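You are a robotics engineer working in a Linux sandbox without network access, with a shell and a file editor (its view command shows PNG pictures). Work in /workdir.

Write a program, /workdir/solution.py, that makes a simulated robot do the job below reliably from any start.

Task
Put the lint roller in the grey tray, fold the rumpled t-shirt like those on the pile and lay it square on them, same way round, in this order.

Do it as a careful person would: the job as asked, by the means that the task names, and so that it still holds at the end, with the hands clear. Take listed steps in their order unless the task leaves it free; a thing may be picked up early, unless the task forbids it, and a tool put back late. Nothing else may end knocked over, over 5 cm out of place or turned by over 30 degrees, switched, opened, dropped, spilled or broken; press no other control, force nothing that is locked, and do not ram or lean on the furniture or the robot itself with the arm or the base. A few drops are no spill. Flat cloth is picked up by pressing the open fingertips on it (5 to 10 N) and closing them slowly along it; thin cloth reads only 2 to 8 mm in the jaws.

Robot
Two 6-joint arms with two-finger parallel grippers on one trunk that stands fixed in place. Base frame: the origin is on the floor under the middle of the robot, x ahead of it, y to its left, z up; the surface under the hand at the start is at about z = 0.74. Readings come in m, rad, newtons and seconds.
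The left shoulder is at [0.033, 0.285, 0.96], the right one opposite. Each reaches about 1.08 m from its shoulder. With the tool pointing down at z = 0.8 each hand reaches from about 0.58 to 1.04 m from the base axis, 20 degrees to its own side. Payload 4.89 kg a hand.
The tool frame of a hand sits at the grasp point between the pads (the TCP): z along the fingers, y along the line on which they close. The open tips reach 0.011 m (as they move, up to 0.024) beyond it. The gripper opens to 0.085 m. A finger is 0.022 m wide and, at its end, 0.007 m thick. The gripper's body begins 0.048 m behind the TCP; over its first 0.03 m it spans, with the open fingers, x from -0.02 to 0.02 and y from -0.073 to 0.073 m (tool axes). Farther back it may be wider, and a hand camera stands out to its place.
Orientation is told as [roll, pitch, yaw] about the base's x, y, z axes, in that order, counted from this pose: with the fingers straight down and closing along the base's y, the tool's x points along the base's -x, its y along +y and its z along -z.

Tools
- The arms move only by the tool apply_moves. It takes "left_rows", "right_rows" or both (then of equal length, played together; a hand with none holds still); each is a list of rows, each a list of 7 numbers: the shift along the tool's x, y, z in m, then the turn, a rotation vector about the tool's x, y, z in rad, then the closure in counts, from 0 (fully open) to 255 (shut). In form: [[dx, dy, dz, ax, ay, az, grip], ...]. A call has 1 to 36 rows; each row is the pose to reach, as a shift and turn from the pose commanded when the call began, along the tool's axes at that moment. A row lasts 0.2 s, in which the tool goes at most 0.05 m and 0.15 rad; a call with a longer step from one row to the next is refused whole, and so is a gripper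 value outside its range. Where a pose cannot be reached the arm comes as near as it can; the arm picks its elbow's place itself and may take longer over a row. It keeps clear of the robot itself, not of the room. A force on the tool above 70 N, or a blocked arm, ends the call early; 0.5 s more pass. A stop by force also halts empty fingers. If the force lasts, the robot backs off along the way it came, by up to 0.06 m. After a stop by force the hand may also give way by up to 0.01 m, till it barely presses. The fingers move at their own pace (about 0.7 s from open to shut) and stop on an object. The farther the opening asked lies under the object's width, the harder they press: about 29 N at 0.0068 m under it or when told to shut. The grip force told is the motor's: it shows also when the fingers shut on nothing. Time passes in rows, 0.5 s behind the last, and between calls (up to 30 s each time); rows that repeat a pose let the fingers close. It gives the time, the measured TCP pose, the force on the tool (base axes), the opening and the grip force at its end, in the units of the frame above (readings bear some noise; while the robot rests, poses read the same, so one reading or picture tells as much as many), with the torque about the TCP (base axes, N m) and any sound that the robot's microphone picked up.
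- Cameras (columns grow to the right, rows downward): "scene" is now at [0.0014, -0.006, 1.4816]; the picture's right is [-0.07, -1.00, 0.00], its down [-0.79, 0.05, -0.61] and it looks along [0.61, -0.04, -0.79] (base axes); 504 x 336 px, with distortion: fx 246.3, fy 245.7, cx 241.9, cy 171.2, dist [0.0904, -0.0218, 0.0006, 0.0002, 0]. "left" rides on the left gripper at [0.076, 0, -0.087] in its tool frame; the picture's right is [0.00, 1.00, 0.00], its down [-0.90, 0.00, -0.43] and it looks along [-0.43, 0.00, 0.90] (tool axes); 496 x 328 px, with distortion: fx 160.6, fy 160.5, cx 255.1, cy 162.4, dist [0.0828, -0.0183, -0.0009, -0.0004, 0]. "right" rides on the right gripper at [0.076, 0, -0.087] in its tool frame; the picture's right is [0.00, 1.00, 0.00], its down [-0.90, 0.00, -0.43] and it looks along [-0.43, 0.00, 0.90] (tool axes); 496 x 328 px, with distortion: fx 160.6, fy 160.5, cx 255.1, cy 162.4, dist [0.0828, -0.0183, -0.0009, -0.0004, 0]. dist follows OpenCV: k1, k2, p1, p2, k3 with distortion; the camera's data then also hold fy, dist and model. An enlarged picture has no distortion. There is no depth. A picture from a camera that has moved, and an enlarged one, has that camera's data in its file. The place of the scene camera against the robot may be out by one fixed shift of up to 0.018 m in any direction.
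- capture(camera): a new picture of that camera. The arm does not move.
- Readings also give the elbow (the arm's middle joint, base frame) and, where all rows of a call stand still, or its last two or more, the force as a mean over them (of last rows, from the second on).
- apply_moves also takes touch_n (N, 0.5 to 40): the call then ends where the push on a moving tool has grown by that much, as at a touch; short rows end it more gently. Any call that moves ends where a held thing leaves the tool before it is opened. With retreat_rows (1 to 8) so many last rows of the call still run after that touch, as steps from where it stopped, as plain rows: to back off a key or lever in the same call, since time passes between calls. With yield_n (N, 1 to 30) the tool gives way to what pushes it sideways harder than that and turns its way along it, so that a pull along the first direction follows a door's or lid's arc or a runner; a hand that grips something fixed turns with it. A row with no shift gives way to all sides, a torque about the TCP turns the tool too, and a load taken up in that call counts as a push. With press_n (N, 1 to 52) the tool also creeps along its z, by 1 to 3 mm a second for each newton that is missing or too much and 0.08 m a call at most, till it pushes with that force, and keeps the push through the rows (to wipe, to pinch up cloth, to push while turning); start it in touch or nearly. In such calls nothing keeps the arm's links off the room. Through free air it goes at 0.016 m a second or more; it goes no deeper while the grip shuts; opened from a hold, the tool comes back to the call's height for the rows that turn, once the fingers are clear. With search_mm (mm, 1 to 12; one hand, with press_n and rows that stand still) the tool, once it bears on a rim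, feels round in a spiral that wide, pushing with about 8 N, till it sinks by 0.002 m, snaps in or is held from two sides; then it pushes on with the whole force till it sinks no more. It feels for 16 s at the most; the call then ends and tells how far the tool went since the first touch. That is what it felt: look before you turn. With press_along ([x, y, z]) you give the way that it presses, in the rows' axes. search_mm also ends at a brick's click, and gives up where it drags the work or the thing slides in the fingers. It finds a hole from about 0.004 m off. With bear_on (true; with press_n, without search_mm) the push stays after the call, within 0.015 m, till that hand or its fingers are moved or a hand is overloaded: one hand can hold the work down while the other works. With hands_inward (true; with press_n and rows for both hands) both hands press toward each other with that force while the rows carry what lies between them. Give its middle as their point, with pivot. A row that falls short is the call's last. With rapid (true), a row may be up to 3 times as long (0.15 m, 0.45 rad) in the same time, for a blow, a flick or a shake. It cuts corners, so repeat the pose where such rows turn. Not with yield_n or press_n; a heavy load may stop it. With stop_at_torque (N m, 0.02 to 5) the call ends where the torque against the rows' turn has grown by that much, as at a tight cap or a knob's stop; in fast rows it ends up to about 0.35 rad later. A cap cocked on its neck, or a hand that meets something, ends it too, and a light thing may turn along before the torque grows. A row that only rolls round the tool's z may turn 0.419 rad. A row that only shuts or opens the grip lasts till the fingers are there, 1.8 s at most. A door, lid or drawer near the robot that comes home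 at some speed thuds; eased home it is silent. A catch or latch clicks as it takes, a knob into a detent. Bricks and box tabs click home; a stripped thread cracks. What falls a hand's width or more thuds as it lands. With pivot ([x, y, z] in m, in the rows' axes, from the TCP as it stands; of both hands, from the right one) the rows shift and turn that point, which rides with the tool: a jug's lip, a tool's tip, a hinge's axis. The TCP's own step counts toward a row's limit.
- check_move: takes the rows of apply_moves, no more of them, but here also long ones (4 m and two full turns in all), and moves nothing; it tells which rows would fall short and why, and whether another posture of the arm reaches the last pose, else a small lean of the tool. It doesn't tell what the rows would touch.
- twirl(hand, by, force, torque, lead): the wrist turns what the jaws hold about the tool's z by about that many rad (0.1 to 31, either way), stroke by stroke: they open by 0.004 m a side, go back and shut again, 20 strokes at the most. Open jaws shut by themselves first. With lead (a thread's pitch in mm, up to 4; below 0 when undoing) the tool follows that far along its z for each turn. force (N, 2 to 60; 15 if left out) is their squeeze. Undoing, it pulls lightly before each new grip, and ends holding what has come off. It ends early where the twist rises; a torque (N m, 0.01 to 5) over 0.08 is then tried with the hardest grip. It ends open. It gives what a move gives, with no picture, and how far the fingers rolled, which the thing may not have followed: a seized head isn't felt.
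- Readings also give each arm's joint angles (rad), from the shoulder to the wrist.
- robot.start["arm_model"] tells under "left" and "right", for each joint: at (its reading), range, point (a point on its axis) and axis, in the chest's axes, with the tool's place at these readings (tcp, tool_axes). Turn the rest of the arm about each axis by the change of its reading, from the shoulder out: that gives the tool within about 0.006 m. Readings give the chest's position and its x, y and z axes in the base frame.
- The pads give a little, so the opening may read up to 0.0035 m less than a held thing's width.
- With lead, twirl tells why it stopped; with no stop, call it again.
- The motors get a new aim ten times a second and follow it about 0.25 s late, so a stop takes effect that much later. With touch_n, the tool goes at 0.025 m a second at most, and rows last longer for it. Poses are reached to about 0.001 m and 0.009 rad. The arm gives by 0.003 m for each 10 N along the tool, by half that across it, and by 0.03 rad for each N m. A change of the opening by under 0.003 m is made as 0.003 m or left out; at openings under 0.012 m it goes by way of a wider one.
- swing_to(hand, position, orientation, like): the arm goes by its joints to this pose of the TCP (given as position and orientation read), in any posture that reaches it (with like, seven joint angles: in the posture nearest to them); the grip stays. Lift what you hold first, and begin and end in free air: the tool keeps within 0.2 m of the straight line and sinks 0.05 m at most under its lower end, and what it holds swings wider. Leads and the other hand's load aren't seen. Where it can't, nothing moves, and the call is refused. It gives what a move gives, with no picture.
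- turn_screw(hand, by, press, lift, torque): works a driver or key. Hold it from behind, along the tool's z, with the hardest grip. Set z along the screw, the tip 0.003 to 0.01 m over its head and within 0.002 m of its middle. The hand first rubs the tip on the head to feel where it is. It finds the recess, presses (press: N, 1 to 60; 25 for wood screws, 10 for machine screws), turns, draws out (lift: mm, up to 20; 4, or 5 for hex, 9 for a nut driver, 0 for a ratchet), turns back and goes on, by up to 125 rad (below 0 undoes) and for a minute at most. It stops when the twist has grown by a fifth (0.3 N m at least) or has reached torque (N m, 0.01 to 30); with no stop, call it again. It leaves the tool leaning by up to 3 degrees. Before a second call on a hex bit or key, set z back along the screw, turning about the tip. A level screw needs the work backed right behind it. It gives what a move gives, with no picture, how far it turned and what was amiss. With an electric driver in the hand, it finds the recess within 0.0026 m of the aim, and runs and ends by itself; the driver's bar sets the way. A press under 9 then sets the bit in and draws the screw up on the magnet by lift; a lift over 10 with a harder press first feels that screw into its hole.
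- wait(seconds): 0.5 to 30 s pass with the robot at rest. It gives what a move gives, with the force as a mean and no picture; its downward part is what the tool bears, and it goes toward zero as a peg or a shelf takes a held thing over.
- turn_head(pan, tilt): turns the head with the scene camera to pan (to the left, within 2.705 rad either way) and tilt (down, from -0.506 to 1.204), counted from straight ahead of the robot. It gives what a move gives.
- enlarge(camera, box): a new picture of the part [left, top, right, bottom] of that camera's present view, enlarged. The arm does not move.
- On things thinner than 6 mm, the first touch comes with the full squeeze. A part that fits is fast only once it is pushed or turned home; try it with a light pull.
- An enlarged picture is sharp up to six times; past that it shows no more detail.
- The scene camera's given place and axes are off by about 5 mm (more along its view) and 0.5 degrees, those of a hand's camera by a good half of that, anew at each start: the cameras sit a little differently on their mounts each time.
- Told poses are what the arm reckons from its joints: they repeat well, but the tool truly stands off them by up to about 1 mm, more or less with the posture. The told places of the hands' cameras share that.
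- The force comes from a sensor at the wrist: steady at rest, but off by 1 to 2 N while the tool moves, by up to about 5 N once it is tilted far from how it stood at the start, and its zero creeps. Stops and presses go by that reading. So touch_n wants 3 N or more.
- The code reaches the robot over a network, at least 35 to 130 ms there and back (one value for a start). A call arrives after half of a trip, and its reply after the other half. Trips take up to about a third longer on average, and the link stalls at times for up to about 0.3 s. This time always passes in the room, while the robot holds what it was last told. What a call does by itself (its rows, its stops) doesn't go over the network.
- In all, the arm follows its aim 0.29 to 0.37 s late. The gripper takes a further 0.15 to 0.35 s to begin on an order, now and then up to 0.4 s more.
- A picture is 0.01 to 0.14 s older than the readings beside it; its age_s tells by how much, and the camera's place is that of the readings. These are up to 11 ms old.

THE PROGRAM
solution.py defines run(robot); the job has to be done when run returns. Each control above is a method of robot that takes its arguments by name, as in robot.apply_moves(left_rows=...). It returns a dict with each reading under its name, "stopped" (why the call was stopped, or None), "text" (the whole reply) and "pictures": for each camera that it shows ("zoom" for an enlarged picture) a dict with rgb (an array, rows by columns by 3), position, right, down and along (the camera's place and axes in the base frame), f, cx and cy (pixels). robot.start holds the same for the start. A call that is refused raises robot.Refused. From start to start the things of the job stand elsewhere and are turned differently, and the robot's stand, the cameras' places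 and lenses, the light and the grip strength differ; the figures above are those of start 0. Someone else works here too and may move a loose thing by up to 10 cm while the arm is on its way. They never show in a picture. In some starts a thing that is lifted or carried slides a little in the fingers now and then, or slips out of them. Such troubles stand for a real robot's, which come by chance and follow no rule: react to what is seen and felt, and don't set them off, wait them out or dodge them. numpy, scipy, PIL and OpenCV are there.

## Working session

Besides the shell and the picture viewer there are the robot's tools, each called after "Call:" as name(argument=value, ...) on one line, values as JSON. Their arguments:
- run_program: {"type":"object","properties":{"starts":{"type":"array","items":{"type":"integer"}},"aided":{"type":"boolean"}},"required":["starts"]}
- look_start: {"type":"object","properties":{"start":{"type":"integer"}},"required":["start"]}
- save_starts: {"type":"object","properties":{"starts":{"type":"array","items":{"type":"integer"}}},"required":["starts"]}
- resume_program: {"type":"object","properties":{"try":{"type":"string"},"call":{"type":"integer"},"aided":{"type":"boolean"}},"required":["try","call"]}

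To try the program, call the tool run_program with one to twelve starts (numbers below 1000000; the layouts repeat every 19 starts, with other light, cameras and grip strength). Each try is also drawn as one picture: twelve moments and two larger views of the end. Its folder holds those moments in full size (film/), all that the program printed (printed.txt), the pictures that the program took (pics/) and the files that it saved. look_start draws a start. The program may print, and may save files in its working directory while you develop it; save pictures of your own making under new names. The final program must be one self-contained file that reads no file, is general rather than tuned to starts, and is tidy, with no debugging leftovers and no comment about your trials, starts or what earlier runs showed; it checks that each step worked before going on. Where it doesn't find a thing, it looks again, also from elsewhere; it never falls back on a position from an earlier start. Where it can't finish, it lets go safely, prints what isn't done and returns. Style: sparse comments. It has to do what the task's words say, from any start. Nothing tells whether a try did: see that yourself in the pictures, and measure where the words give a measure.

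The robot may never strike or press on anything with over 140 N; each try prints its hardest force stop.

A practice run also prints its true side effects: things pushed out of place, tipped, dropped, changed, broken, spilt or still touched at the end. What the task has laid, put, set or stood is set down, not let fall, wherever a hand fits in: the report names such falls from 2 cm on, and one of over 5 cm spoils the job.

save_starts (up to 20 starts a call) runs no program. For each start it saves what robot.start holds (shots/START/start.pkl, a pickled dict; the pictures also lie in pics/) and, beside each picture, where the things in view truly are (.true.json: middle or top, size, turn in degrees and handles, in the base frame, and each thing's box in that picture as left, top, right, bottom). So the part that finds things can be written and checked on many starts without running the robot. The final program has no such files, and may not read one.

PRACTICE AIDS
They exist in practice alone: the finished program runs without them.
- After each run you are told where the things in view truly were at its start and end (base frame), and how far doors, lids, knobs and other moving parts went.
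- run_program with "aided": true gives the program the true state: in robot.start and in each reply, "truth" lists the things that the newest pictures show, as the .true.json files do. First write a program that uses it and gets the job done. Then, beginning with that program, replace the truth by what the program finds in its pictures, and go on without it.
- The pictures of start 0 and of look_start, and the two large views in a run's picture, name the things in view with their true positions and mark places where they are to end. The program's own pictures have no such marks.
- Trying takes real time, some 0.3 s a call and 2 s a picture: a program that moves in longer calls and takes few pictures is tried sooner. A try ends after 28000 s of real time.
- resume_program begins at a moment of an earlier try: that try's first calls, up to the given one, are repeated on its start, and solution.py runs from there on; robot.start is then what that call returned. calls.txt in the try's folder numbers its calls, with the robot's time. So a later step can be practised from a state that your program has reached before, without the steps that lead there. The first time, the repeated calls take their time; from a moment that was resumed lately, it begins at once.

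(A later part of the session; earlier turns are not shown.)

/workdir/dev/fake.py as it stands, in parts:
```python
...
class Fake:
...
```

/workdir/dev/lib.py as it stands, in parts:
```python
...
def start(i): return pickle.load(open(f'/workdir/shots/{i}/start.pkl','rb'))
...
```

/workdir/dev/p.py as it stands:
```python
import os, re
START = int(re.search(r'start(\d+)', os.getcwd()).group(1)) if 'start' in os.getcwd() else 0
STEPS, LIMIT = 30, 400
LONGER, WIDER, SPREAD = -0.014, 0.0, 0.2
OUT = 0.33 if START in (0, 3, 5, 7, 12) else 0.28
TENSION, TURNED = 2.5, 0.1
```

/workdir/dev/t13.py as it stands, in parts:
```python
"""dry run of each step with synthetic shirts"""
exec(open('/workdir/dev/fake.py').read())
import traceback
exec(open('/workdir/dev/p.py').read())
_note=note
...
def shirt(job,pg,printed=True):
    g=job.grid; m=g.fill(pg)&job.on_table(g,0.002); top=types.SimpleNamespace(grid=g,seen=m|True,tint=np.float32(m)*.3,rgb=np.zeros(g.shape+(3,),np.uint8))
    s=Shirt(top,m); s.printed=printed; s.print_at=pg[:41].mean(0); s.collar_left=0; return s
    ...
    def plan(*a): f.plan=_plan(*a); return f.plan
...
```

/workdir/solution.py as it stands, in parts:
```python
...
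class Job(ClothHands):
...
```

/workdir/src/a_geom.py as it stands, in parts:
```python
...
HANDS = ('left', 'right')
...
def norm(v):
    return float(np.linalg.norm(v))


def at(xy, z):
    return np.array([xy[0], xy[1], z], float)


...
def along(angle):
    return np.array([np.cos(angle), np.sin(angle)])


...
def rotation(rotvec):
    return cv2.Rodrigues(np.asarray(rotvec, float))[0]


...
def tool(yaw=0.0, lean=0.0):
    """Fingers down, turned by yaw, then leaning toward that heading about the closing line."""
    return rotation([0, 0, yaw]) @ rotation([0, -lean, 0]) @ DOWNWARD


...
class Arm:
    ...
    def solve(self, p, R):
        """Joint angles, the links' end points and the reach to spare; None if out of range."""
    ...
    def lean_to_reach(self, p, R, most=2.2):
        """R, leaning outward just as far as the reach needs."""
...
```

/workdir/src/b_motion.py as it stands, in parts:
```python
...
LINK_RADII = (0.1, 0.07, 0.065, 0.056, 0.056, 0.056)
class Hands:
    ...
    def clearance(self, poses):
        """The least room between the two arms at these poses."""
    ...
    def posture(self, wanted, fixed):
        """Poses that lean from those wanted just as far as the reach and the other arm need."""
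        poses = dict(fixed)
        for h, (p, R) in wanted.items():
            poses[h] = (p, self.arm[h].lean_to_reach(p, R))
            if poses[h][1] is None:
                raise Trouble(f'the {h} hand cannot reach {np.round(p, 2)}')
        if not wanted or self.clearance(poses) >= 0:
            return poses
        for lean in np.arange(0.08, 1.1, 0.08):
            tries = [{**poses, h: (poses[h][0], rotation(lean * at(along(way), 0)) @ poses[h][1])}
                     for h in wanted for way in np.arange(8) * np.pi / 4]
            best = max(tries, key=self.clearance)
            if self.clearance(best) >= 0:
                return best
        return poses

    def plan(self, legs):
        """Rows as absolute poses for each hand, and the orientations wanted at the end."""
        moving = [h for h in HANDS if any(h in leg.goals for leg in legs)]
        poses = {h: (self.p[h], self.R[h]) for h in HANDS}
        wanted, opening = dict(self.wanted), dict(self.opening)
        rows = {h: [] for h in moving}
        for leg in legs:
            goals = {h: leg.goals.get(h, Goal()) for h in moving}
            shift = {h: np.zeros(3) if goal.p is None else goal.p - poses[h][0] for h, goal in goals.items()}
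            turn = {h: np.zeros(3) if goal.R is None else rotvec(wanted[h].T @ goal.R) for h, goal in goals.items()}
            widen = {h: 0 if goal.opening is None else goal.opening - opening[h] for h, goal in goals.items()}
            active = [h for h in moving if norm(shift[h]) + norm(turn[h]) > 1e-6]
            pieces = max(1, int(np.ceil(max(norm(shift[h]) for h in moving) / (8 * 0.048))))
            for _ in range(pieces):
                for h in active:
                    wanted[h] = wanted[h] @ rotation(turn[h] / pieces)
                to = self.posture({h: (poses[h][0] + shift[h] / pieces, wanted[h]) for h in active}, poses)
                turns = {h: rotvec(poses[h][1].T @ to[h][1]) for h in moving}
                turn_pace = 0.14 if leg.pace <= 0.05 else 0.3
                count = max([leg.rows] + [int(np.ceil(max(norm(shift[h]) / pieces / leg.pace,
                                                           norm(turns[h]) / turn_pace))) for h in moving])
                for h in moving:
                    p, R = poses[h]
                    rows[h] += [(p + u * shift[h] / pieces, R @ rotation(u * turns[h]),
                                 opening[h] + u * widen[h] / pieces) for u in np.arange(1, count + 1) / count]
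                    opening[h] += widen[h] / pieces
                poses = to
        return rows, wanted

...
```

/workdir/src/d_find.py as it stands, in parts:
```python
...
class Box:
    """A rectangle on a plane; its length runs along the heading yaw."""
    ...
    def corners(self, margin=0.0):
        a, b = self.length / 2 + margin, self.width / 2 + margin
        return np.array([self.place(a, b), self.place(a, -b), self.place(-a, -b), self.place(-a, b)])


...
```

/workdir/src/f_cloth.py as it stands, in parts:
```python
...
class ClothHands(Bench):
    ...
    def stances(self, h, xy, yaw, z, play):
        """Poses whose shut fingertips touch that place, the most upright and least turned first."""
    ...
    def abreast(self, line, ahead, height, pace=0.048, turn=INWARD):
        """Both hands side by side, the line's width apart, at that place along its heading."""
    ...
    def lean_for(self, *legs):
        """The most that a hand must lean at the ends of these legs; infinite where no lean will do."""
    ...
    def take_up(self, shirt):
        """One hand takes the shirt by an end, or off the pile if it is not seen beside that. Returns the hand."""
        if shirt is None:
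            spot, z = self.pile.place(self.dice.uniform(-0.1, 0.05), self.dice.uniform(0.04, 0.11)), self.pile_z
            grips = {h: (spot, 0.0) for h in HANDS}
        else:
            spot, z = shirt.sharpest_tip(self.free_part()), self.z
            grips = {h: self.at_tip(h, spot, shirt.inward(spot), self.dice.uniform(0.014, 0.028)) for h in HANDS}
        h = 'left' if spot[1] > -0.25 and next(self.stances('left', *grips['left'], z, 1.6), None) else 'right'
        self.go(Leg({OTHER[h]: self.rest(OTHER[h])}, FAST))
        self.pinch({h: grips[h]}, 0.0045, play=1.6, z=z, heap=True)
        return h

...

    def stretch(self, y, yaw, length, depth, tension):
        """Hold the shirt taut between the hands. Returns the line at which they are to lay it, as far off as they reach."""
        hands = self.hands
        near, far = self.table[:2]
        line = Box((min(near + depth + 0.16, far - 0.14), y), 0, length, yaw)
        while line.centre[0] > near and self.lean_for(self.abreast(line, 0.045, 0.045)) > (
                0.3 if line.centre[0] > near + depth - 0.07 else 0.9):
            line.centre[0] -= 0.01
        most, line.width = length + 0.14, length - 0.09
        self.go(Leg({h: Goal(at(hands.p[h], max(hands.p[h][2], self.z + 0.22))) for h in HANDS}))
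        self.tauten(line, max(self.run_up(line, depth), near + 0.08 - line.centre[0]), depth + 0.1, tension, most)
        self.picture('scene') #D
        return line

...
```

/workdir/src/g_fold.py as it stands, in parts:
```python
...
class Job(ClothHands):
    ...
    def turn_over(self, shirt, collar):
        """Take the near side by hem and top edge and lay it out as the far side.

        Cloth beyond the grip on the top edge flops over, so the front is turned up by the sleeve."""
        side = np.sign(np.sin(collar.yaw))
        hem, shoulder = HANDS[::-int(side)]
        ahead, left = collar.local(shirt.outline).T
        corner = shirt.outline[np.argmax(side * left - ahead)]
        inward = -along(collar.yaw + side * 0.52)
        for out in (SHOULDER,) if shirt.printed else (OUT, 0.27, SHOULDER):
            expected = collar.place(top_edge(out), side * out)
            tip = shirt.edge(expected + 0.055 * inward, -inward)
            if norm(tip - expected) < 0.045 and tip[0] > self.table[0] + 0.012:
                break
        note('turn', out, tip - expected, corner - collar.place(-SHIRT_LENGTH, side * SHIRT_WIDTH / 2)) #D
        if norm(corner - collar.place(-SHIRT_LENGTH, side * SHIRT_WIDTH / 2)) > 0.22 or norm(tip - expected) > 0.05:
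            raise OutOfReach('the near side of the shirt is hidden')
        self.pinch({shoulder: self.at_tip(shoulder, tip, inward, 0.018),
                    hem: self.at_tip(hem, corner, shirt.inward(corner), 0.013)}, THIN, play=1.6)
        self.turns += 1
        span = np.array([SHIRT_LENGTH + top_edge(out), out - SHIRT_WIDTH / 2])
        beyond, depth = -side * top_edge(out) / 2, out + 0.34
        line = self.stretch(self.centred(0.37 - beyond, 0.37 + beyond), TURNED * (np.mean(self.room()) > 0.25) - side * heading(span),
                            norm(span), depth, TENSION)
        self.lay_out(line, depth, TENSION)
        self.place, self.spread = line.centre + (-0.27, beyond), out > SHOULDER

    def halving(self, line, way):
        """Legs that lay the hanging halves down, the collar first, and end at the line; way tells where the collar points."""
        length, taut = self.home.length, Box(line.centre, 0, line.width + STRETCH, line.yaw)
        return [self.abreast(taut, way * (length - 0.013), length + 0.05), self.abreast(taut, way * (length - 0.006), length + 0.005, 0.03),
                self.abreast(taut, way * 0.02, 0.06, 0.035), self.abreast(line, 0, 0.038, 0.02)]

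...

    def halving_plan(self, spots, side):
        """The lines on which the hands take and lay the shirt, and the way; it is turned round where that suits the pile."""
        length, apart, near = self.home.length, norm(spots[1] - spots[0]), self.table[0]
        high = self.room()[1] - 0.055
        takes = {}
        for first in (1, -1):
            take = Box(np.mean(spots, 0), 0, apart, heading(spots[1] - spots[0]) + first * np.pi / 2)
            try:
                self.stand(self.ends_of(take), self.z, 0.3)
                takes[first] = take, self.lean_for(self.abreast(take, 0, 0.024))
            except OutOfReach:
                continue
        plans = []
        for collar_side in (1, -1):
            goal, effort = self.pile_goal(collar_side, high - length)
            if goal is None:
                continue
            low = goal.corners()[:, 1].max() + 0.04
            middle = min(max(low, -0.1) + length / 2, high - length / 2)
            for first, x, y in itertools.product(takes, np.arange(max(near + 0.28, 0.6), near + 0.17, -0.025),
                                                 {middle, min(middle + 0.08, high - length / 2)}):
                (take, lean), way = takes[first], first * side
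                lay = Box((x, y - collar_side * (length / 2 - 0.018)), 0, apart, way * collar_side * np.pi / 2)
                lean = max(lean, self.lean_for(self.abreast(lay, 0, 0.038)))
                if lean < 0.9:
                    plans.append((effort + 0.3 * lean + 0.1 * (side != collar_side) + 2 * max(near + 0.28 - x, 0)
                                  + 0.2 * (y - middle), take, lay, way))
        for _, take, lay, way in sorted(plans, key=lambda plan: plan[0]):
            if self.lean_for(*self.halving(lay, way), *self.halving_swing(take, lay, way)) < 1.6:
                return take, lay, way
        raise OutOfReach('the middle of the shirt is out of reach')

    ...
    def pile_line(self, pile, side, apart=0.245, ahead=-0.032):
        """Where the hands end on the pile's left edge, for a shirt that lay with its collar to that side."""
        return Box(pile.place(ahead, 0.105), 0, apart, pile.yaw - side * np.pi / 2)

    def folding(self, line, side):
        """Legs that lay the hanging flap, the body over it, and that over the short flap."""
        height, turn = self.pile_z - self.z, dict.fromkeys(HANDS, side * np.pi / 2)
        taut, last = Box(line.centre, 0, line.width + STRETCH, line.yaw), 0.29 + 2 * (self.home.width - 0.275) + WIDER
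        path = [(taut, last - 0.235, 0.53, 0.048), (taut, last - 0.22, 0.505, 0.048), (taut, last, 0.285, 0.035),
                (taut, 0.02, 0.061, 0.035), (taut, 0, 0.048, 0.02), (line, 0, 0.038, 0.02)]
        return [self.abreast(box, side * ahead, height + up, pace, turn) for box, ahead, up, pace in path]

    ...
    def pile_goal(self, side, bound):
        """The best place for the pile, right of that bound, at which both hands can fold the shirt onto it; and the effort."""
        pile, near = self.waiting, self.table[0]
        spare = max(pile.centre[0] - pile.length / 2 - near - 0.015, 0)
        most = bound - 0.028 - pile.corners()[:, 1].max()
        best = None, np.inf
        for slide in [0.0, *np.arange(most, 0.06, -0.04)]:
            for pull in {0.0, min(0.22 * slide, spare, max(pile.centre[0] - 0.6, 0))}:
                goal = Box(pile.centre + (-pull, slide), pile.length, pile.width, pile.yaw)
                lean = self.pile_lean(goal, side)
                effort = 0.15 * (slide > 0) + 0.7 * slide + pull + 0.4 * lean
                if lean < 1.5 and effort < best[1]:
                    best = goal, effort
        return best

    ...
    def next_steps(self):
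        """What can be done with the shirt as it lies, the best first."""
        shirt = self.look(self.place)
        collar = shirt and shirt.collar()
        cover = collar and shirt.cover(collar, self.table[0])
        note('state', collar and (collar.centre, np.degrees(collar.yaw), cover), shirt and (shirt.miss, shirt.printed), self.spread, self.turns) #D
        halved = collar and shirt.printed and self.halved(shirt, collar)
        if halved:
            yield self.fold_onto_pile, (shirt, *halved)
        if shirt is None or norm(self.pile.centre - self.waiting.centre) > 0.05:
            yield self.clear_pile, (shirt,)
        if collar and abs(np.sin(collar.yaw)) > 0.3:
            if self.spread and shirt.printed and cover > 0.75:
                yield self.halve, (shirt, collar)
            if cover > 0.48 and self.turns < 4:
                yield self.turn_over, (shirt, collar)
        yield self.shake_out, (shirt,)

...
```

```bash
        step('shake'); job.place=c=np.array(T['blue work t-shirt']['centre'][:2]); lookpose()
        job.shake_out(shirt(job,Box(c,.3,.22,0.3).corners())); lookpose()
        step('turn'); L=f.line; yaw=L.yaw+side*2.4; hem=L.place(0.03,-side*0.39); fr=Box(hem,0,0,yaw); fr=Box(fr.place(.66,-side*.245),0,0,yaw)
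        two=bool(os.environ.get('TWO'))
        s=shirt(job,poly(fr,'open'),two); s.outline=s.outline[L.local(s.outline)[:,0]<0.04]
        print('   first: line',np.round(L.centre,2),'sleeve',np.round(fr.place(-.16,side*.36),2),'near',round(job.table[0],2))
        job.turn_over(s,fr); lookpose()
        if two:
            step('turn2'); fr=laid(.2); job.turn_over(shirt(job,poly(fr,'open'),False),fr); lookpose()
        step('halve'); fr=laid(f.out); s=shirt(job,poly(fr,'open')); col=s.collar()
        print('   open: out',f.out,'collar',np.round(fr.centre,2),'room',np.round(job.room(),2),'cover',s.cover(col,job.table[0]))
        job.halve(s,col); lookpose()
        step('pile'); take,lay,way=f.plan; fr=Box(lay.place(way*.345,0),0,0,wrap(lay.yaw+(way<0)*np.pi)); s=shirt(job,poly(fr,'half')); job.fold_onto_pile(s,*job.halved(s,s.collar()))
        step('redo')
        if os.environ.get('REDO'): job.clear_pile(None)
        step('home'); job.pile_back(); job.stand_clear(); step('end'); print('   pile',np.round(job.pile.centre-job.home.centre,3))
    except Exception: traceback.print_exc(limit=-3,file=sys.stdout)
    print('clock',round(f.clock),f.calls,times,'cpu',round(time.process_time()-c0,1))
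'''
s=s.replace("    if a[0] in ('halve','goal'): _note(*a)","    if a[0] in ('halve','goal'): _note(*a)\n    if a[0]=='turn': f.out=a[1]")
s=s.replace("L=.66 if kind=='open' else .353","L=.66 if kind=='open' else .363").replace("PILES={","YAW={3:-.09,4:.1,7:.17,5:0,17:-.02,0:-.035}\nPILES={7:(.679,-.485),")
open('/workdir/dev/t13.py','w').write(s)
E
(python3 dev/t13.py 1 2 9 > /tmp/a.txt 2>&1 &  python3 dev/t13.py 6 7 5 14 > /tmp/b.txt 2>&1; wait); cat /tmp/a.txt /tmp/b.txt | cut -c1-200
```

```text
===== 1 -1
   first: line [ 0.97 -0.12] sleeve [0.55 0.02] near 0.57
   open: out 0.2 collar [ 0.83 -0.43] room [-0.55  0.26] cover 1.0
Traceback (most recent call last):
  File "/workdir/src/g_fold.py", line 103, in halve
    take, lay, way = self.halving_plan(spots, side)
                     ~~~~~~~~~~~~~~~~~^^^^^^^^^^^^^
  File "/workdir/dev/t13.py", line 57, in plan
    def plan(*a): f.plan=_plan(*a); return f.plan
                         ~~~~~^^^^
  File "/workdir/src/g_fold.py", line 92, in halving_plan
    raise OutOfReach('the middle of the shirt is out of reach')
OutOfReach: the middle of the shirt is out of reach
clock 92 57 [('room', 0), ('shake', 66), ('turn', 26)] cpu 1.4
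===== 1 1
   first: line [ 0.97 -0.12] sleeve [ 0.55 -0.26] near 0.57
   open: out 0.2 collar [0.84 0.22] room [-0.55  0.26] cover 1.0
Traceback (most recent call last):
  File "/workdir/src/g_fold.py", line 103, in halve
    take, lay, way = self.halving_plan(spots, side)
                     ~~~~~~~~~~~~~~~~~^^^^^^^^^^^^^
  File "/workdir/dev/t13.py", line 57, in plan
    def plan(*a): f.plan=_plan(*a); return f.plan
                         ~~~~~^^^^
  File "/workdir/src/g_fold.py", line 92, in halving_plan
    raise OutOfReach('the middle of the shirt is out of reach')
OutOfReach: the middle of the shirt is out of reach
clock 92 57 [('room', 0), ('shake', 66), ('turn', 26)] cpu 1.5
===== 2 -1
   first: line [0.81 0.32] sleeve [0.37 0.35] near 0.42
   open: out 0.2 collar [ 0.72 -0.04] room [-0.06  0.81] cover 1.0
# halve [array([0.49219043, 0.27931917]), array([0.89028595, 0.3183058 ])] -84.407 [0.7   0.313] -90.0 1.0
# goal [ 0.672 -0.203] 0.36
   pile [0. 0.]
clock 152 92 [('room', 8), ('shake', 65), ('turn', 24), ('halve', 20), ('pile', 27), ('redo', 0), ('home', 9)] cpu 1.4
===== 2 1
   first: line [0.81 0.32] sleeve [0.44 0.08] near 0.42
   open: out 0.28 collar [0.69 0.61] room [-0.06  0.81] cover 1.0
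# halve [array([0.52546873, 0.24982565]), array([0.9232834 , 0.29158075])] -84.008 [ 0.7   -0.004] -90.0 -1.0
   CLEAR halve -0.007 [0.92 0.29 0.95] [0.53 0.25 0.95]
# goal [ 0.672 -0.203] 1.04
   pile [0. 0.]
clock 153 92 [('room', 8), ('shake', 65), ('turn', 25), ('halve', 20), ('pile', 27), ('redo', 0), ('home', 9)] cpu 1.6
===== 9 -1
   first: line [0.78 0.37] sleeve [0.34 0.39] near 0.37
   open: out 0.28 collar [0.66 0.01] room [-0.01  0.86] cover 1.0
# halve [array([0.42348492, 0.32663703]), array([0.82149954, 0.36644108])] -84.289 [0.65  0.363] -90.0 1.0
# goal [ 0.645 -0.153] 0.32
   pile [0. 0.]
clock 154 92 [('room', 8), ('shake', 65), ('turn', 24), ('halve', 20), ('pile', 27), ('redo', 0), ('home', 9)] cpu 1.5
===== 9 1
   first: line [0.78 0.37] sleeve [0.42 0.13] near 0.37
   open: out 0.28 collar [0.64 0.66] room [-0.01  0.86] cover 1.0
# halve [array([0.47546873, 0.29982565]), array([0.8732834 , 0.34158075])] -84.008 [0.575 0.363] 90.0 -1.0
Traceback (most recent call last):
  File "/workdir/src/b_motion.py", line 114, in go
    rows, wanted = self.plan(legs)
                   ~~~~~~~~~^^^^^^
  File "/workdir/src/b_motion.py", line 99, in plan
    to = self.posture({h: (poses[h][0] + shift[h] / pieces, wanted[h]) for h in active}, poses)
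  File "/workdir/src/b_motion.py", line 72, in posture
    raise Trouble(f'the {h} hand cannot reach {np.round(p, 2)}')
Trouble: the right hand cannot reach [0.76 0.4  0.77]
clock 120 72 [('room', 8), ('shake', 65), ('turn', 26)] cpu 1.9
===== 6 -1
   first: line [0.82 0.  ] sleeve [0.4  0.14] near 0.22
   open: out 0.28 collar [ 0.59 -0.36] room [-0.41  0.41] cover 1.0
# halve [array([ 0.38710978, -0.02077766]), array([ 0.78710754, -0.02211823])] -90.192 [0.6   0.338] -90.0 1.0
# goal [ 0.456 -0.216] 0.198
   pile [0. 0.]
clock 159 92 [('room', 0), ('shake', 66), ('turn', 25), ('halve', 19), ('pile', 37), ('redo', 0), ('home', 12)] cpu 1.5
===== 6 1
   first: line [0.82 0.  ] sleeve [ 0.4  -0.14] near 0.22
   open: out 0.28 collar [0.59 0.36] room [-0.41  0.41] cover 1.0
# halve [array([0.38734069, 0.02608963]), array([0.78734053, 0.02645212])] 90.052 [0.55  0.021] 90.0 1.0
# goal [ 0.456 -0.167] 0.32
   pile [0. 0.]
clock 161 92 [('room', 0), ('shake', 66), ('turn', 25), ('halve', 20), ('pile', 38), ('redo', 0), ('home', 12)] cpu 1.4
===== 7 -1
   first: line [0.97 0.06] sleeve [0.55 0.2 ] near 0.37
   open: out 0.28 collar [ 0.69 -0.27] room [-0.32  0.46] cover 1.0
# halve [array([0.48689555, 0.06239716]), array([0.88688895, 0.06469543])] -89.671 [0.65 0.36] -90.0 1.0
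# goal [ 0.679 -0.175] 0.4
   pile [0. 0.]
clock 158 92 [('room', 0), ('shake', 65), ('turn', 26), ('halve', 19), ('pile', 37), ('redo', 0), ('home', 11)] cpu 1.5
===== 7 1
   first: line [0.97 0.06] sleeve [ 0.55 -0.08] near 0.37
   open: out 0.28 collar [0.71 0.38] room [-0.32  0.46] cover 1.0
# halve [array([0.50738763, 0.04193657]), array([0.90738497, 0.04047785])] 89.791 [0.65 0.36] -90.0 1.0
# goal [ 0.679 -0.175] 0.4
   pile [0. 0.]
clock 164 93 [('room', 0), ('shake', 65), ('turn', 26), ('halve', 25), ('pile', 37), ('redo', 0), ('home', 11)] cpu 1.6
===== 5 -1
   first: line [ 0.98 -0.07] sleeve [0.56 0.07] near 0.42
   open: out 0.28 collar [ 0.73 -0.38] room [-0.5   0.31] cover 1.0
# halve [array([ 0.52707731, -0.04409667]), array([ 0.92707571, -0.04523002])] -90.162 [0.7   0.239] -90.0 1.0
# goal [ 0.735 -0.271] 0.68
   pile [0. 0.]
clock 159 92 [('room', 0), ('shake', 64), ('turn', 26), ('halve', 19), ('pile', 38), ('redo', 0), ('home', 12)] cpu 1.8
===== 5 1
   first: line [ 0.98 -0.07] sleeve [ 0.56 -0.21] near 0.42
   open: out 0.28 collar [0.73 0.26] room [-0.5   0.31] cover 1.0
# halve [array([ 0.52738763, -0.07206343]), array([ 0.92738497, -0.07352215])] 89.791 [0.7   0.239] -90.0 1.0
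# goal [ 0.735 -0.271] 0.68
   pile [0. 0.]
clock 165 93 [('room', 0), ('shake', 64), ('turn', 26), ('halve', 25), ('pile', 38), ('redo', 0), ('home', 12)] cpu 1.8
===== 14 -1
   first: line [ 0.98 -0.02] sleeve [0.56 0.12] near 0.47
   open: out 0.28 collar [ 0.78 -0.38] room [-0.46  0.36] cover 1.0
# halve [array([ 0.57711105, -0.04130457]), array([ 0.97710445, -0.04360284])] -90.329 [0.75  0.288] -90.0 1.0
# goal [ 0.699 -0.226] 0.48
   pile [0. 0.]
clock 161 92 [('room', 0), ('shake', 65), ('turn', 26), ('halve', 19), ('pile', 38), ('redo', 0), ('home', 13)] cpu 1.8
===== 14 1
   first: line [ 0.98 -0.02] sleeve [ 0.56 -0.16] near 0.47
   open: out 0.28 collar [0.78 0.32] room [-0.46  0.36] cover 1.0
# halve [array([ 0.57738763, -0.02206343]), array([ 0.97738497, -0.02352215])] 89.791 [0.75  0.288] -90.0 1.0
# goal [ 0.699 -0.226] 0.48
   pile [0. 0.]
clock 166 93 [('room', 0), ('shake', 65), ('turn', 26), ('halve', 25), ('pile', 38), ('redo', 0), ('home', 13)] cpu 1.9
```

```bash
cd /workdir; cat > dev/ed.py <<'E'
def sub(f,a,b):
    f='/workdir/src/'+f; s=open(f).read(); assert s.count(a)==1,(f,a,s.count(a)); open(f,'w').write(s.replace(a,b))
def between(f,a,b,new):
    f='/workdir/src/'+f; s=open(f).read(); i=s.index(a); j=s.index(b,i) if b else len(s); open(f,'w').write(s[:i]+new+s[j:])
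A,B,C,D,E,F,G='a_geom.py b_motion.py c_view.py d_find.py e_job.py f_cloth.py g_fold.py'.split()
E
python3 - <<'E'
exec(open('/workdir/dev/ed.py').read())
sub(F,"def stretch(self, y, yaw, length, depth, tension):","def stretch(self, y, yaw, length, depth, tension, overhang=-0.06):")
sub(F,"0.3 if line.centre[0] > near + depth - 0.07 else 0.9","0.3 if line.centre[0] > near + depth - overhang else 0.9")
sub(G,"norm(span), depth, TENSION)","norm(span), depth, TENSION, -0.05 if shirt.printed else 0.07)")
sub(G,"lean = max(lean, self.lean_for(self.abreast(lay, 0, 0.038)))","lean = max(lean, self.lean_for(self.abreast(lay, 0, 0.038), self.abreast(lay, -way * 0.05, 0.038)))")
sub(G,"np.arange(most, 0.06, -0.04)","np.arange(most, 0.06, -0.025)")
sub(G,"effort = 0.15 * (slide > 0) + 0.7 * slide + pull + 0.4 * lean","effort = 0.15 * (slide > 0) + 0.08 * (slide == most) + 0.7 * slide + pull + 0.3 * lean")
E
python3 dev/t20.py 2>&1 | tail -33 | cut -c1-120; python3 dev/t13.py 1 9 | cut -c1-200
```

```text
1 0.17 0.6 [ inf  inf  inf  inf  inf 1.04 0.8  0.68 0.56 0.44 0.36 0.24]
1 0.17 0.7 [ inf  inf  inf  inf  inf  inf  inf  inf 0.88 0.72 0.6  0.52]
1 0.17 0.77 [ inf  inf  inf  inf  inf  inf  inf  inf  inf  inf 0.88 0.76]
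1 0.17 0.82 [ inf  inf  inf  inf  inf  inf  inf  inf  inf  inf  inf 1.04]
-1 -0.1 0.6 [ inf 1.07 0.84 0.64 0.48 0.32 0.2  0.16 0.2  0.28 0.32 0.36]
-1 -0.1 0.7 [ inf  inf 1.   0.76 0.6  0.48 0.36 0.4  0.44 0.48 0.56 0.6 ]
-1 -0.1 0.77 [ inf  inf  inf 1.   0.76 0.6  0.56 0.6  0.64 0.68 0.72 0.8 ]
-1 -0.1 0.82 [ inf  inf  inf  inf 0.92 0.72 0.68 0.72 0.76 0.8  0.88 0.96]
-1 0 0.6 [ inf  inf 0.91 0.71 0.55 0.4  0.28 0.16 0.2  0.28 0.32 0.4 ]
-1 0 0.7 [ inf  inf  inf 0.88 0.72 0.56 0.44 0.4  0.44 0.48 0.54 0.6 ]
-1 0 0.77 [ inf  inf  inf  inf 0.88 0.72 0.56 0.6  0.64 0.68 0.72 0.8 ]
-1 0 0.82 [ inf  inf  inf  inf  inf 0.84 0.68 0.72 0.76 0.8  0.88 0.96]
-1 0.17 0.6 [ inf  inf  inf 0.84 0.68 0.52 0.4  0.28 0.2  0.22 0.26 0.4 ]
-1 0.17 0.7 [ inf  inf  inf  inf 0.92 0.72 0.56 0.44 0.42 0.46 0.54 0.59]
-1 0.17 0.77 [ inf  inf  inf  inf  inf 0.96 0.72 0.6  0.58 0.64 0.69 0.77]
-1 0.17 0.82 [ inf  inf  inf  inf  inf  inf 0.88 0.72 0.71 0.76 0.83 0.89]
halving; y [-0.3 -0.2 -0.1  0.   0.1  0.2  0.3  0.4  0.5]
1 0.6 1  0.0/0.3  0.0/0.5  0.0/0.7  0.0/1.1  0.0/inf  0.3/inf  0.6/inf  inf/inf  inf/inf
1 0.6 -1  0.0/inf  0.0/inf  0.0/inf  0.0/inf  0.0/0.4  0.3/0.2  0.6/0.2  inf/0.4  inf/0.5
1 0.7 1  0.1/0.6  0.1/0.8  0.1/inf  0.2/inf  0.4/inf  0.7/inf  inf/inf  inf/inf  inf/inf
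1 0.7 -1  0.1/inf  0.1/inf  0.1/inf  0.2/0.7  0.4/0.4  0.7/0.4  inf/0.5  inf/0.6  inf/0.8
1 0.75 1  0.3/0.8  0.2/1.0  0.2/inf  0.4/inf  0.6/inf  inf/inf  inf/inf  inf/inf  inf/inf
1 0.75 -1  0.3/inf  0.2/inf  0.2/1.1  0.4/0.5  0.6/0.4  inf/0.5  inf/0.6  inf/0.8  inf/inf
1 0.8 1  0.2/1.0  0.3/inf  0.4/inf  0.6/inf  inf/inf  inf/inf  inf/inf  inf/inf  inf/inf
1 0.8 -1  0.2/inf  0.3/inf  0.4/1.0  0.6/0.6  inf/0.6  inf/0.7  inf/0.8  inf/1.1  inf/inf
-1 0.6 1  0.6/inf  0.3/inf  0.0/inf  0.0/1.1  0.0/0.7  0.0/0.5  0.0/0.3  0.2/0.2  0.4/0.3
-1 0.6 -1  0.6/0.2  0.3/0.2  0.0/0.4  0.0/inf  0.0/inf  0.0/inf  0.0/inf  0.2/inf  0.4/inf
-1 0.7 1  inf/inf  0.7/inf  0.4/inf  0.2/inf  0.1/inf  0.1/0.8  0.1/0.6  0.2/0.4  0.5/0.3
-1 0.7 -1  inf/0.5  0.7/0.4  0.4/0.4  0.2/0.7  0.1/inf  0.1/inf  0.1/inf  0.2/inf  0.5/inf
-1 0.75 1  inf/inf  inf/inf  0.6/inf  0.4/inf  0.2/inf  0.2/1.0  0.3/0.8  0.2/0.6  0.6/0.5
-1 0.75 -1  inf/0.6  inf/0.5  0.6/0.4  0.4/0.5  0.2/1.1  0.2/inf  0.3/inf  0.2/inf  0.6/inf
-1 0.8 1  inf/inf  inf/inf  inf/inf  0.6/inf  0.4/inf  0.3/inf  0.2/1.0  0.4/0.8  inf/0.7
-1 0.8 -1  inf/0.8  inf/0.7  inf/0.6  0.6/0.6  0.4/1.0  0.3/inf  0.2/inf  0.4/inf  inf/inf
===== 1 -1
   first: line [ 1.06 -0.12] sleeve [0.64 0.02] near 0.57
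   open: out 0.28 collar [ 0.81 -0.43] room [-0.55  0.26] cover 1.0
Traceback (most recent call last):
  File "/workdir/src/g_fold.py", line 103, in halve
    take, lay, way = self.halving_plan(spots, side)
                     ~~~~~~~~~~~~~~~~~^^^^^^^^^^^^^
  File "/workdir/dev/t13.py", line 57, in plan
    def plan(*a): f.plan=_plan(*a); return f.plan
                         ~~~~~^^^^
  File "/workdir/src/g_fold.py", line 92, in halving_plan
    raise OutOfReach('the middle of the shirt is out of reach')
OutOfReach: the middle of the shirt is out of reach
clock 93 57 [('room', 0), ('shake', 66), ('turn', 27)] cpu 1.9
===== 1 1
   first: line [ 1.06 -0.12] sleeve [ 0.64 -0.26] near 0.57
   open: out 0.28 collar [0.77 0.22] room [-0.55  0.26] cover 1.0
# halve [array([ 0.59614765, -0.12155295]), array([ 0.96714755, -0.1218144 ])] 89.96 [0.75  0.188] -90.0 1.0
Traceback (most recent call last):
  File "/workdir/dev/t13.py", line 80, in <module>
    step('pile'); take,lay,way=f.plan; fr=Box(lay.place(way*.345,0),0,0,wrap(lay.yaw+(way<0)*np.pi)); s=shirt(job,poly(fr,'half')); job.fold_onto_pile(s,*job.halved(s,s.collar()))
                                                                                                                                    ~~~~~~~~~~~~~~~~~~^^^^^^^^^^^^^^^^^^^^^^^^^^^^^
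  File "/workdir/src/g_fold.py", line 177, in fold_onto_pile
    self.fetch_pile(side, shirt.outline[:, 1].min())
    ~~~~~~~~~~~~~~~^^^^^^^^^^^^^^^^^^^^^^^^^^^^^^^^^
  File "/workdir/src/g_fold.py", line 159, in fetch_pile
    raise OutOfReach('the pile is out of reach')
OutOfReach: the pile is out of reach
clock 117 69 [('room', 0), ('shake', 66), ('turn', 27), ('halve', 25)] cpu 2.7
===== 9 -1
   first: line [0.87 0.37] sleeve [0.43 0.39] near 0.37
   open: out 0.28 collar [0.66 0.01] room [-0.01  0.86] cover 1.0
# halve [array([0.42348492, 0.32663703]), array([0.82149954, 0.36644108])] -84.289 [0.65  0.363] -90.0 1.0
# goal [ 0.645 -0.153] 0.32
   pile [0. 0.]
clock 154 92 [('room', 8), ('shake', 66), ('turn', 24), ('halve', 20), ('pile', 27), ('redo', 0), ('home', 9)] cpu 1.6
===== 9 1
   first: line [0.87 0.37] sleeve [0.51 0.13] near 0.37
   open: out 0.28 collar [0.64 0.66] room [-0.01  0.86] cover 1.0
Traceback (most recent call last):
  File "/workdir/src/g_fold.py", line 103, in halve
    take, lay, way = self.halving_plan(spots, side)
                     ~~~~~~~~~~~~~~~~~^^^^^^^^^^^^^
  File "/workdir/dev/t13.py", line 57, in plan
    def plan(*a): f.plan=_plan(*a); return f.plan
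                         ~~~~~^^^^
  File "/workdir/src/g_fold.py", line 92, in halving_plan
    raise OutOfReach('the middle of the shirt is out of reach')
OutOfReach: the middle of the shirt is out of reach
clock 99 62 [('room', 8), ('shake', 66), ('turn', 26)] cpu 1.9
```

```bash
cd /workdir; cat > dev/t22.py <<'E'
exec(open('/workdir/dev/fake.py').read())
exec(open('/workdir/dev/p.py').read())
f=Fake(start(1),None); job=Job(f); job.home=Box((.85,-.69),.353,.273,0); job.pile_z=.779; H=job.hands
np.set_printoptions(linewidth=200,precision=2,suppress=True)
def why(leg):
    try: P=H.posture({h:(g.p,g.R) for h,g in leg.goals.items()},{})
    except Trouble as t: return str(t)
    balls=[np.linspace(H.arm[h].solve(*P[h])[1][:-1],H.arm[h].solve(*P[h])[1][1:],10,axis=1).reshape(-1,3) for h in HANDS]
    r=np.repeat(LINK_RADII,10); d=np.linalg.norm(balls[0][:,None]-balls[1],axis=2)-r[:,None]-r; i,j=np.unravel_index(d.argmin(),d.shape)
    return 'clear %.3f left link %.1f right link %.1f'%(d.min(),i/10,j/10), {h:(P[h][0],round(np.arccos(-P[h][1][2,2]),2)) for h in HANDS}, balls[0][i]
for last,x,y,way in ((-1,.6,0,-1),(-1,.65,0.05,-1),(-1,.75,.19,1),(-1,.75,.1,1),(-1,.7,0.1,1)):
    print(last,x,y,way,why(job.halving(Box((x,y),0,.4,last*np.pi/2),way)[0]))
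for x,y in ((.77,-.34),(.7,-.38),(.77,-.38)):
    legs=job.folding(job.pile_line(Box((x,y),.353,.273,0),-1),-1)
    for k in (0,2,5): print(x,y,k,why(legs[k]))
E
python3 dev/t22.py
```

```text
-1 0.6 0 -1 ('clear -0.098 left link 0.9 right link 5.3', {'left': (array([0.81, 0.34, 1.14]), np.float64(0.0)), 'right': (array([0.39, 0.34, 1.14]), np.float64(0.16))}, array([0.32, 0.31, 1.3 ]))
-1 0.65 0.05 -1 ('clear -0.098 left link 0.9 right link 5.4', {'left': (array([0.85, 0.39, 1.14]), np.float64(0.08)), 'right': (array([0.44, 0.38, 1.14]), np.float64(0.36))}, array([0.36, 0.33, 1.27]))
-1 0.75 0.19 1 ('clear 0.113 left link 3.9 right link 5.9', {'left': (array([ 0.94, -0.14,  1.13]), np.float64(1.12)), 'right': (array([ 0.54, -0.15,  1.14]), np.float64(0.0))}, array([ 0.71, -0.  ,  1.14]))
-1 0.75 0.1 1 the left hand cannot reach [ 0.96 -0.24  1.14]
-1 0.7 0.1 1 the left hand cannot reach [ 0.91 -0.24  1.14]
0.77 -0.34 0 ('clear 0.044 left link 5.6 right link 3.9', {'left': (array([ 0.6 , -0.27,  1.3 ]), np.float64(0.68)), 'right': (array([ 0.85, -0.29,  1.31]), np.float64(0.48))}, array([ 0.56, -0.22,  1.38]))
0.77 -0.34 2 the left hand cannot reach [ 0.61 -0.52  1.06]
0.77 -0.34 5 ('clear 0.033 left link 4.9 right link 3.9', {'left': (array([ 0.62, -0.24,  0.82]), np.float64(0.0)), 'right': (array([ 0.86, -0.24,  0.82]), np.float64(0.0))}, array([ 0.62, -0.24,  1.06]))
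0.7 -0.38 0 ('clear 0.069 left link 5.6 right link 0.9', {'left': (array([ 0.53, -0.31,  1.3 ]), np.float64(0.68)), 'right': (array([ 0.79, -0.33,  1.31]), np.float64(0.28))}, array([ 0.5 , -0.26,  1.38]))
0.7 -0.38 2 the left hand cannot reach [ 0.54 -0.56  1.06]
0.7 -0.38 5 ('clear 0.033 left link 4.9 right link 3.9', {'left': (array([ 0.55, -0.28,  0.82]), np.float64(0.0)), 'right': (array([ 0.79, -0.28,  0.82]), np.float64(0.0))}, array([ 0.55, -0.28,  1.06]))
0.77 -0.38 0 ('clear 0.062 left link 5.7 right link 3.9', {'left': (array([ 0.6 , -0.31,  1.3 ]), np.float64(0.8)), 'right': (array([ 0.86, -0.33,  1.31]), np.float64(0.44))}, array([ 0.57, -0.27,  1.35]))
0.77 -0.38 2 the left hand cannot reach [ 0.61 -0.56  1.06]
0.77 -0.38 5 ('clear 0.028 left link 4.9 right link 2.6', {'left': (array([ 0.62, -0.28,  0.82]), np.float64(0.0)), 'right': (array([ 0.86, -0.28,  0.82]), np.float64(0.0))}, array([ 0.62, -0.28,  1.06]))
```

```bash
cd /workdir; cat >> dev/t22.py <<'E'
print(H.arm['left'].limits, H.arm['right'].limits, H.arm['left'].upper,H.arm['left'].fore,H.arm['left'].offset,H.arm['left'].hand,H.arm['left'].wrist, H.arm['left'].base)
a=H.arm['left']; lim=a.limits.copy(); a.limits=lim*10-0; a.limits[:,0]=-9; a.limits[:,1]=9
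for p in ([0.61,-0.52,1.06],[0.54,-.56,1.06],[0.91,-0.24,1.14]):
    R=a.lean_to_reach(np.array(p),tool(0)); print(p, R is not None and (np.arccos(-R[2,2]), a.solve(np.array(p),R)[0]))
E
python3 dev/t22.py | tail -16
```

```text
0.77 -0.38 2 the left hand cannot reach [ 0.61 -0.56  1.06]
0.77 -0.38 5 ('clear 0.028 left link 4.9 right link 2.6', {'left': (array([ 0.62, -0.28,  0.82]), np.float64(0.0)), 'right': (array([ 0.86, -0.28,  0.82]), np.float64(0.0))}, array([ 0.62, -0.28,  1.06]))
[[-2.97  2.97]
 [-1.66  1.95]
 [ 0.03  2.86]
 [-1.15  4.76]
 [-2.97  2.97]
 [-3.05  3.05]] [[-2.97  2.97]
 [-1.66  1.95]
 [ 0.03  2.86]
 [-1.15  4.76]
 [-2.97  2.97]
 [-3.05  3.05]] 0.4249815265311401 0.3919832994201503 0.13400738999999998 0.24206972 0.10002244999999997 [0.06 0.42 0.96]
[0.61, -0.52, 1.06] False
[0.54, -0.56, 1.06] False
[0.91, -0.24, 1.14] False
```

```bash
cd /workdir; python3 - <<'E'
exec(open('/workdir/dev/ed.py').read())
between(B,"        if not wanted or self.clearance(poses) >= 0:","    def plan(self, legs):","""        room = self.clearance(poses) if wanted else 0.0
        for _ in range(16):
            if room >= 0:
                break
            tries = [{**poses, h: (poses[h][0], rotation(lean * at(along(way), 0)) @ poses[h][1])}
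                     for h in wanted for way in np.arange(8) * np.pi / 4 for lean in (0.08, 0.3)[:1 + (room < -0.04)]]
            best = max(tries, key=self.clearance)
            if self.clearance(best) <= room:
                break
            poses, room = best, self.clearance(best)
        return poses

""")
sub(F,"""        h = 'left' if spot[1] > -0.25 and next(self.stances('left', *grips['left'], z, 1.6), None) else 'right'
""","""        effort = {h: next(self.stances(h, *grips[h], z, 1.6), [np.inf])[0] + self.dice.uniform(0, 0.4) for h in HANDS}
        h = min(HANDS, key=effort.get)
""")
sub(G,"""                yield self.halve, (shirt, collar)
            if cover > 0.48""","""                yield self.halve, (shirt, collar)
            elif cover > 0.48""")
between(G,"    def halving_plan(self","        takes = {}",'''    def halving_plan(self, spots, side):
        """The lines on which the hands take and lay the shirt, and the way; it is turned round where that suits the pile."""
        length, apart, near = self.home.length + 0.012, norm(spots[1] - spots[0]), self.table[0]
        high = self.room()[1] - 0.028 - length
''')
between(G,"        plans = []\n","        for _, take, lay, way in sorted",'''        plans = []
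        for collar_side in (1, -1):
            goal, effort = self.pile_goal(collar_side, high)
            if goal is None:
                continue
            low = min(max(goal.corners()[:, 1].max() + 0.04, -0.1), high)
            shifts = [(0.0, 0.0)] + [(0.06, tilt) for tilt in (0.0, 0.25) if high - low > 0.08 + tilt / 2]
            for first, x, (shift, tilt) in itertools.product(takes, np.arange(max(near + 0.28, 0.6), near + 0.17, -0.025), shifts):
                (take, lean), way = takes[first], first * side
                y = low + shift + length / 2 - collar_side * (length / 2 - 0.018)
                lay = Box((x + 0.2 * tilt * collar_side, y), 0, apart, way * collar_side * np.pi / 2 + tilt)
                lean = max(lean, self.lean_for(self.abreast(lay, 0, 0.038), self.abreast(lay, -way * 0.05, 0.038)))
                if lean < 0.9:
                    plans.append((effort + 0.3 * lean + 0.1 * (side != collar_side) + 2 * max(near + 0.28 - x, 0)
                                  + 0.3 * (shift + tilt), take, lay, way))
''')
sub(G,"most = bound - 0.028 -","most = bound - 0.025 -")
E
(python3 dev/t13.py 1 2 9 > /tmp/a.txt 2>&1 &  python3 dev/t13.py 6 7 5 14 15 > /tmp/b.txt 2>&1; wait); cat /tmp/a.txt /tmp/b.txt | grep -v -E "first:|pile \[0. 0.\]" | cut -c1-200
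```

```text
===== 1 -1
   open: out 0.28 collar [ 0.81 -0.43] room [-0.55  0.26] cover 1.0
Traceback (most recent call last):
  File "/workdir/src/g_fold.py", line 103, in halve
    take, lay, way = self.halving_plan(spots, side)
                     ~~~~~~~~~~~~~~~~~^^^^^^^^^^^^^
  File "/workdir/dev/t13.py", line 57, in plan
    def plan(*a): f.plan=_plan(*a); return f.plan
                         ~~~~~^^^^
  File "/workdir/src/g_fold.py", line 92, in halving_plan
    raise OutOfReach('the middle of the shirt is out of reach')
OutOfReach: the middle of the shirt is out of reach
clock 93 57 [('room', 0), ('shake', 66), ('turn', 27)] cpu 2.0
===== 1 1
   open: out 0.28 collar [0.77 0.22] room [-0.55  0.26] cover 1.0
# halve [array([ 0.59614765, -0.12155295]), array([ 0.96714755, -0.1218144 ])] 89.96 [0.775 0.215] -90.0 1.0
# goal [ 0.765 -0.296] 0.88
clock 168 93 [('room', 0), ('shake', 66), ('turn', 27), ('halve', 25), ('pile', 38), ('redo', 0), ('home', 13)] cpu 3.1
===== 2 -1
   open: out 0.28 collar [ 0.69 -0.04] room [-0.06  0.81] cover 1.0
# halve [array([0.45360819, 0.2771924 ]), array([0.8516869, 0.3163503])] -84.382 [0.7   0.325] -90.0 1.0
   CLEAR halve -0.004 [0.9  0.21 0.88] [0.49 0.21 0.89]
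# goal [ 0.672 -0.203] 0.36
clock 153 92 [('room', 8), ('shake', 65), ('turn', 25), ('halve', 20), ('pile', 27), ('redo', 0), ('home', 9)] cpu 1.8
===== 2 1
   open: out 0.28 collar [0.69 0.61] room [-0.06  0.81] cover 1.0
# halve [array([0.52546873, 0.24982565]), array([0.9232834 , 0.29158075])] -84.008 [0.7   0.056] -90.0 -1.0
   CLEAR halve -0.007 [0.92 0.29 0.95] [0.53 0.25 0.95]
# goal [ 0.672 -0.203] 1.04
clock 154 92 [('room', 8), ('shake', 65), ('turn', 26), ('halve', 20), ('pile', 27), ('redo', 0), ('home', 9)] cpu 1.7
===== 9 -1
   open: out 0.28 collar [0.66 0.01] room [-0.01  0.86] cover 1.0
# halve [array([0.42348492, 0.32663703]), array([0.82149954, 0.36644108])] -84.289 [0.65  0.375] -90.0 1.0
# goal [ 0.645 -0.153] 0.32
clock 152 92 [('room', 8), ('shake', 64), ('turn', 24), ('halve', 20), ('pile', 27), ('redo', 0), ('home', 9)] cpu 1.8
===== 9 1
   open: out 0.28 collar [0.64 0.66] room [-0.01  0.86] cover 1.0
# halve [array([0.47546873, 0.29982565]), array([0.8732834 , 0.34158075])] -84.008 [0.65  0.046] -90.0 -1.0
   CLEAR halve -0.005 [0.87 0.34 1.  ] [0.48 0.3  1.  ]
# goal [ 0.645 -0.153] 0.72
clock 152 92 [('room', 8), ('shake', 64), ('turn', 26), ('halve', 19), ('pile', 27), ('redo', 0), ('home', 9)] cpu 1.6
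===== 6 -1
   open: out 0.28 collar [ 0.59 -0.36] room [-0.41  0.41] cover 1.0
# halve [array([ 0.38710978, -0.02077766]), array([ 0.78710754, -0.02211823])] -90.192 [0.6   0.255] -90.0 1.0
# goal [ 0.456 -0.282] 0.317
clock 157 92 [('room', 0), ('shake', 66), ('turn', 25), ('halve', 19), ('pile', 37), ('redo', 0), ('home', 11)] cpu 2.0
===== 6 1
   open: out 0.28 collar [0.59 0.36] room [-0.41  0.41] cover 1.0
# halve [array([0.38734069, 0.02608963]), array([0.78734053, 0.02645212])] 90.052 [0.55  0.026] 90.0 1.0
# goal [ 0.456 -0.183] 0.36
clock 161 92 [('room', 0), ('shake', 66), ('turn', 25), ('halve', 20), ('pile', 38), ('redo', 0), ('home', 12)] cpu 1.8
===== 7 -1
   open: out 0.28 collar [ 0.69 -0.27] room [-0.32  0.46] cover 1.0
# halve [array([0.48689555, 0.06239716]), array([0.88688895, 0.06469543])] -89.671 [0.65  0.355] -90.0 1.0
# goal [ 0.679 -0.203] 0.48
clock 157 92 [('room', 0), ('shake', 65), ('turn', 26), ('halve', 19), ('pile', 37), ('redo', 0), ('home', 11)] cpu 1.8
===== 7 1
   open: out 0.28 collar [0.71 0.38] room [-0.32  0.46] cover 1.0
# halve [array([0.50738763, 0.04193657]), array([0.90738497, 0.04047785])] -90.209 [0.65  0.076] -90.0 -1.0
# goal [ 0.679 -0.155] 0.84
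clock 159 92 [('room', 0), ('shake', 65), ('turn', 26), ('halve', 20), ('pile', 37), ('redo', 0), ('home', 12)] cpu 1.9
===== 5 -1
   open: out 0.28 collar [ 0.73 -0.38] room [-0.5   0.31] cover 1.0
# halve [array([ 0.52707731, -0.04409667]), array([ 0.92707571, -0.04523002])] -90.162 [0.7   0.256] -90.0 1.0
   CLEAR halve -0.006 [0.9  0.17 0.86] [0.49 0.17 0.86]
# goal [ 0.735 -0.275] 0.68
clock 160 92 [('room', 0), ('shake', 65), ('turn', 26), ('halve', 19), ('pile', 38), ('redo', 0), ('home', 12)] cpu 2.3
===== 5 1
   open: out 0.28 collar [0.73 0.26] room [-0.5   0.31] cover 1.0
# halve [array([ 0.52738763, -0.07206343]), array([ 0.92738497, -0.07352215])] 89.791 [0.7   0.256] -90.0 1.0
   CLEAR halve -0.006 [0.9  0.17 0.86] [0.49 0.17 0.86]
# goal [ 0.735 -0.275] 0.68
clock 165 93 [('room', 0), ('shake', 65), ('turn', 26), ('halve', 25), ('pile', 38), ('redo', 0), ('home', 12)] cpu 2.3
===== 14 -1
   open: out 0.28 collar [ 0.78 -0.38] room [-0.46  0.36] cover 1.0
# halve [array([ 0.57711105, -0.04130457]), array([ 0.97710445, -0.04360284])] -90.329 [0.75  0.306] -90.0 1.0
# goal [ 0.699 -0.23 ] 0.48
clock 160 92 [('room', 0), ('shake', 65), ('turn', 26), ('halve', 19), ('pile', 38), ('redo', 0), ('home', 12)] cpu 2.3
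===== 14 1
   open: out 0.28 collar [0.78 0.32] room [-0.46  0.36] cover 1.0
# halve [array([ 0.57738763, -0.02206343]), array([ 0.97738497, -0.02352215])] 89.791 [0.75  0.306] -90.0 1.0
# goal [ 0.699 -0.23 ] 0.48
clock 166 93 [('room', 0), ('shake', 65), ('turn', 26), ('halve', 25), ('pile', 38), ('redo', 0), ('home', 12)] cpu 2.3
===== 15 -1
   open: out 0.28 collar [ 0.76 -0.19] room [-0.23  0.56] cover 1.0
# halve [array([0.55689246, 0.14888177]), array([0.95689022, 0.15022234])] -89.808 [0.75 0.33] -90.0 1.0
   CLEAR halve -0.004 [0.95 0.24 0.86] [0.54 0.24 0.86]
# goal [ 0.775 -0.207] 0.56
clock 158 92 [('room', 0), ('shake', 66), ('turn', 26), ('halve', 20), ('pile', 36), ('redo', 0), ('home', 10)] cpu 2.0
===== 15 1
   open: out 0.28 collar [0.78 0.46] room [-0.23  0.56] cover 1.0
# halve [array([0.57718774, 0.12205025]), array([0.9771877 , 0.12224065])] -89.973 [0.75  0.176] -90.0 -1.0
   CLEAR halve -0.011 [0.95 0.44 1.16] [0.54 0.43 1.15]
# goal [ 0.775 -0.033] 0.76
clock 163 92 [('room', 0), ('shake', 66), ('turn', 26), ('halve', 21), ('pile', 38), ('redo', 0), ('home', 12)] cpu 2.1
```

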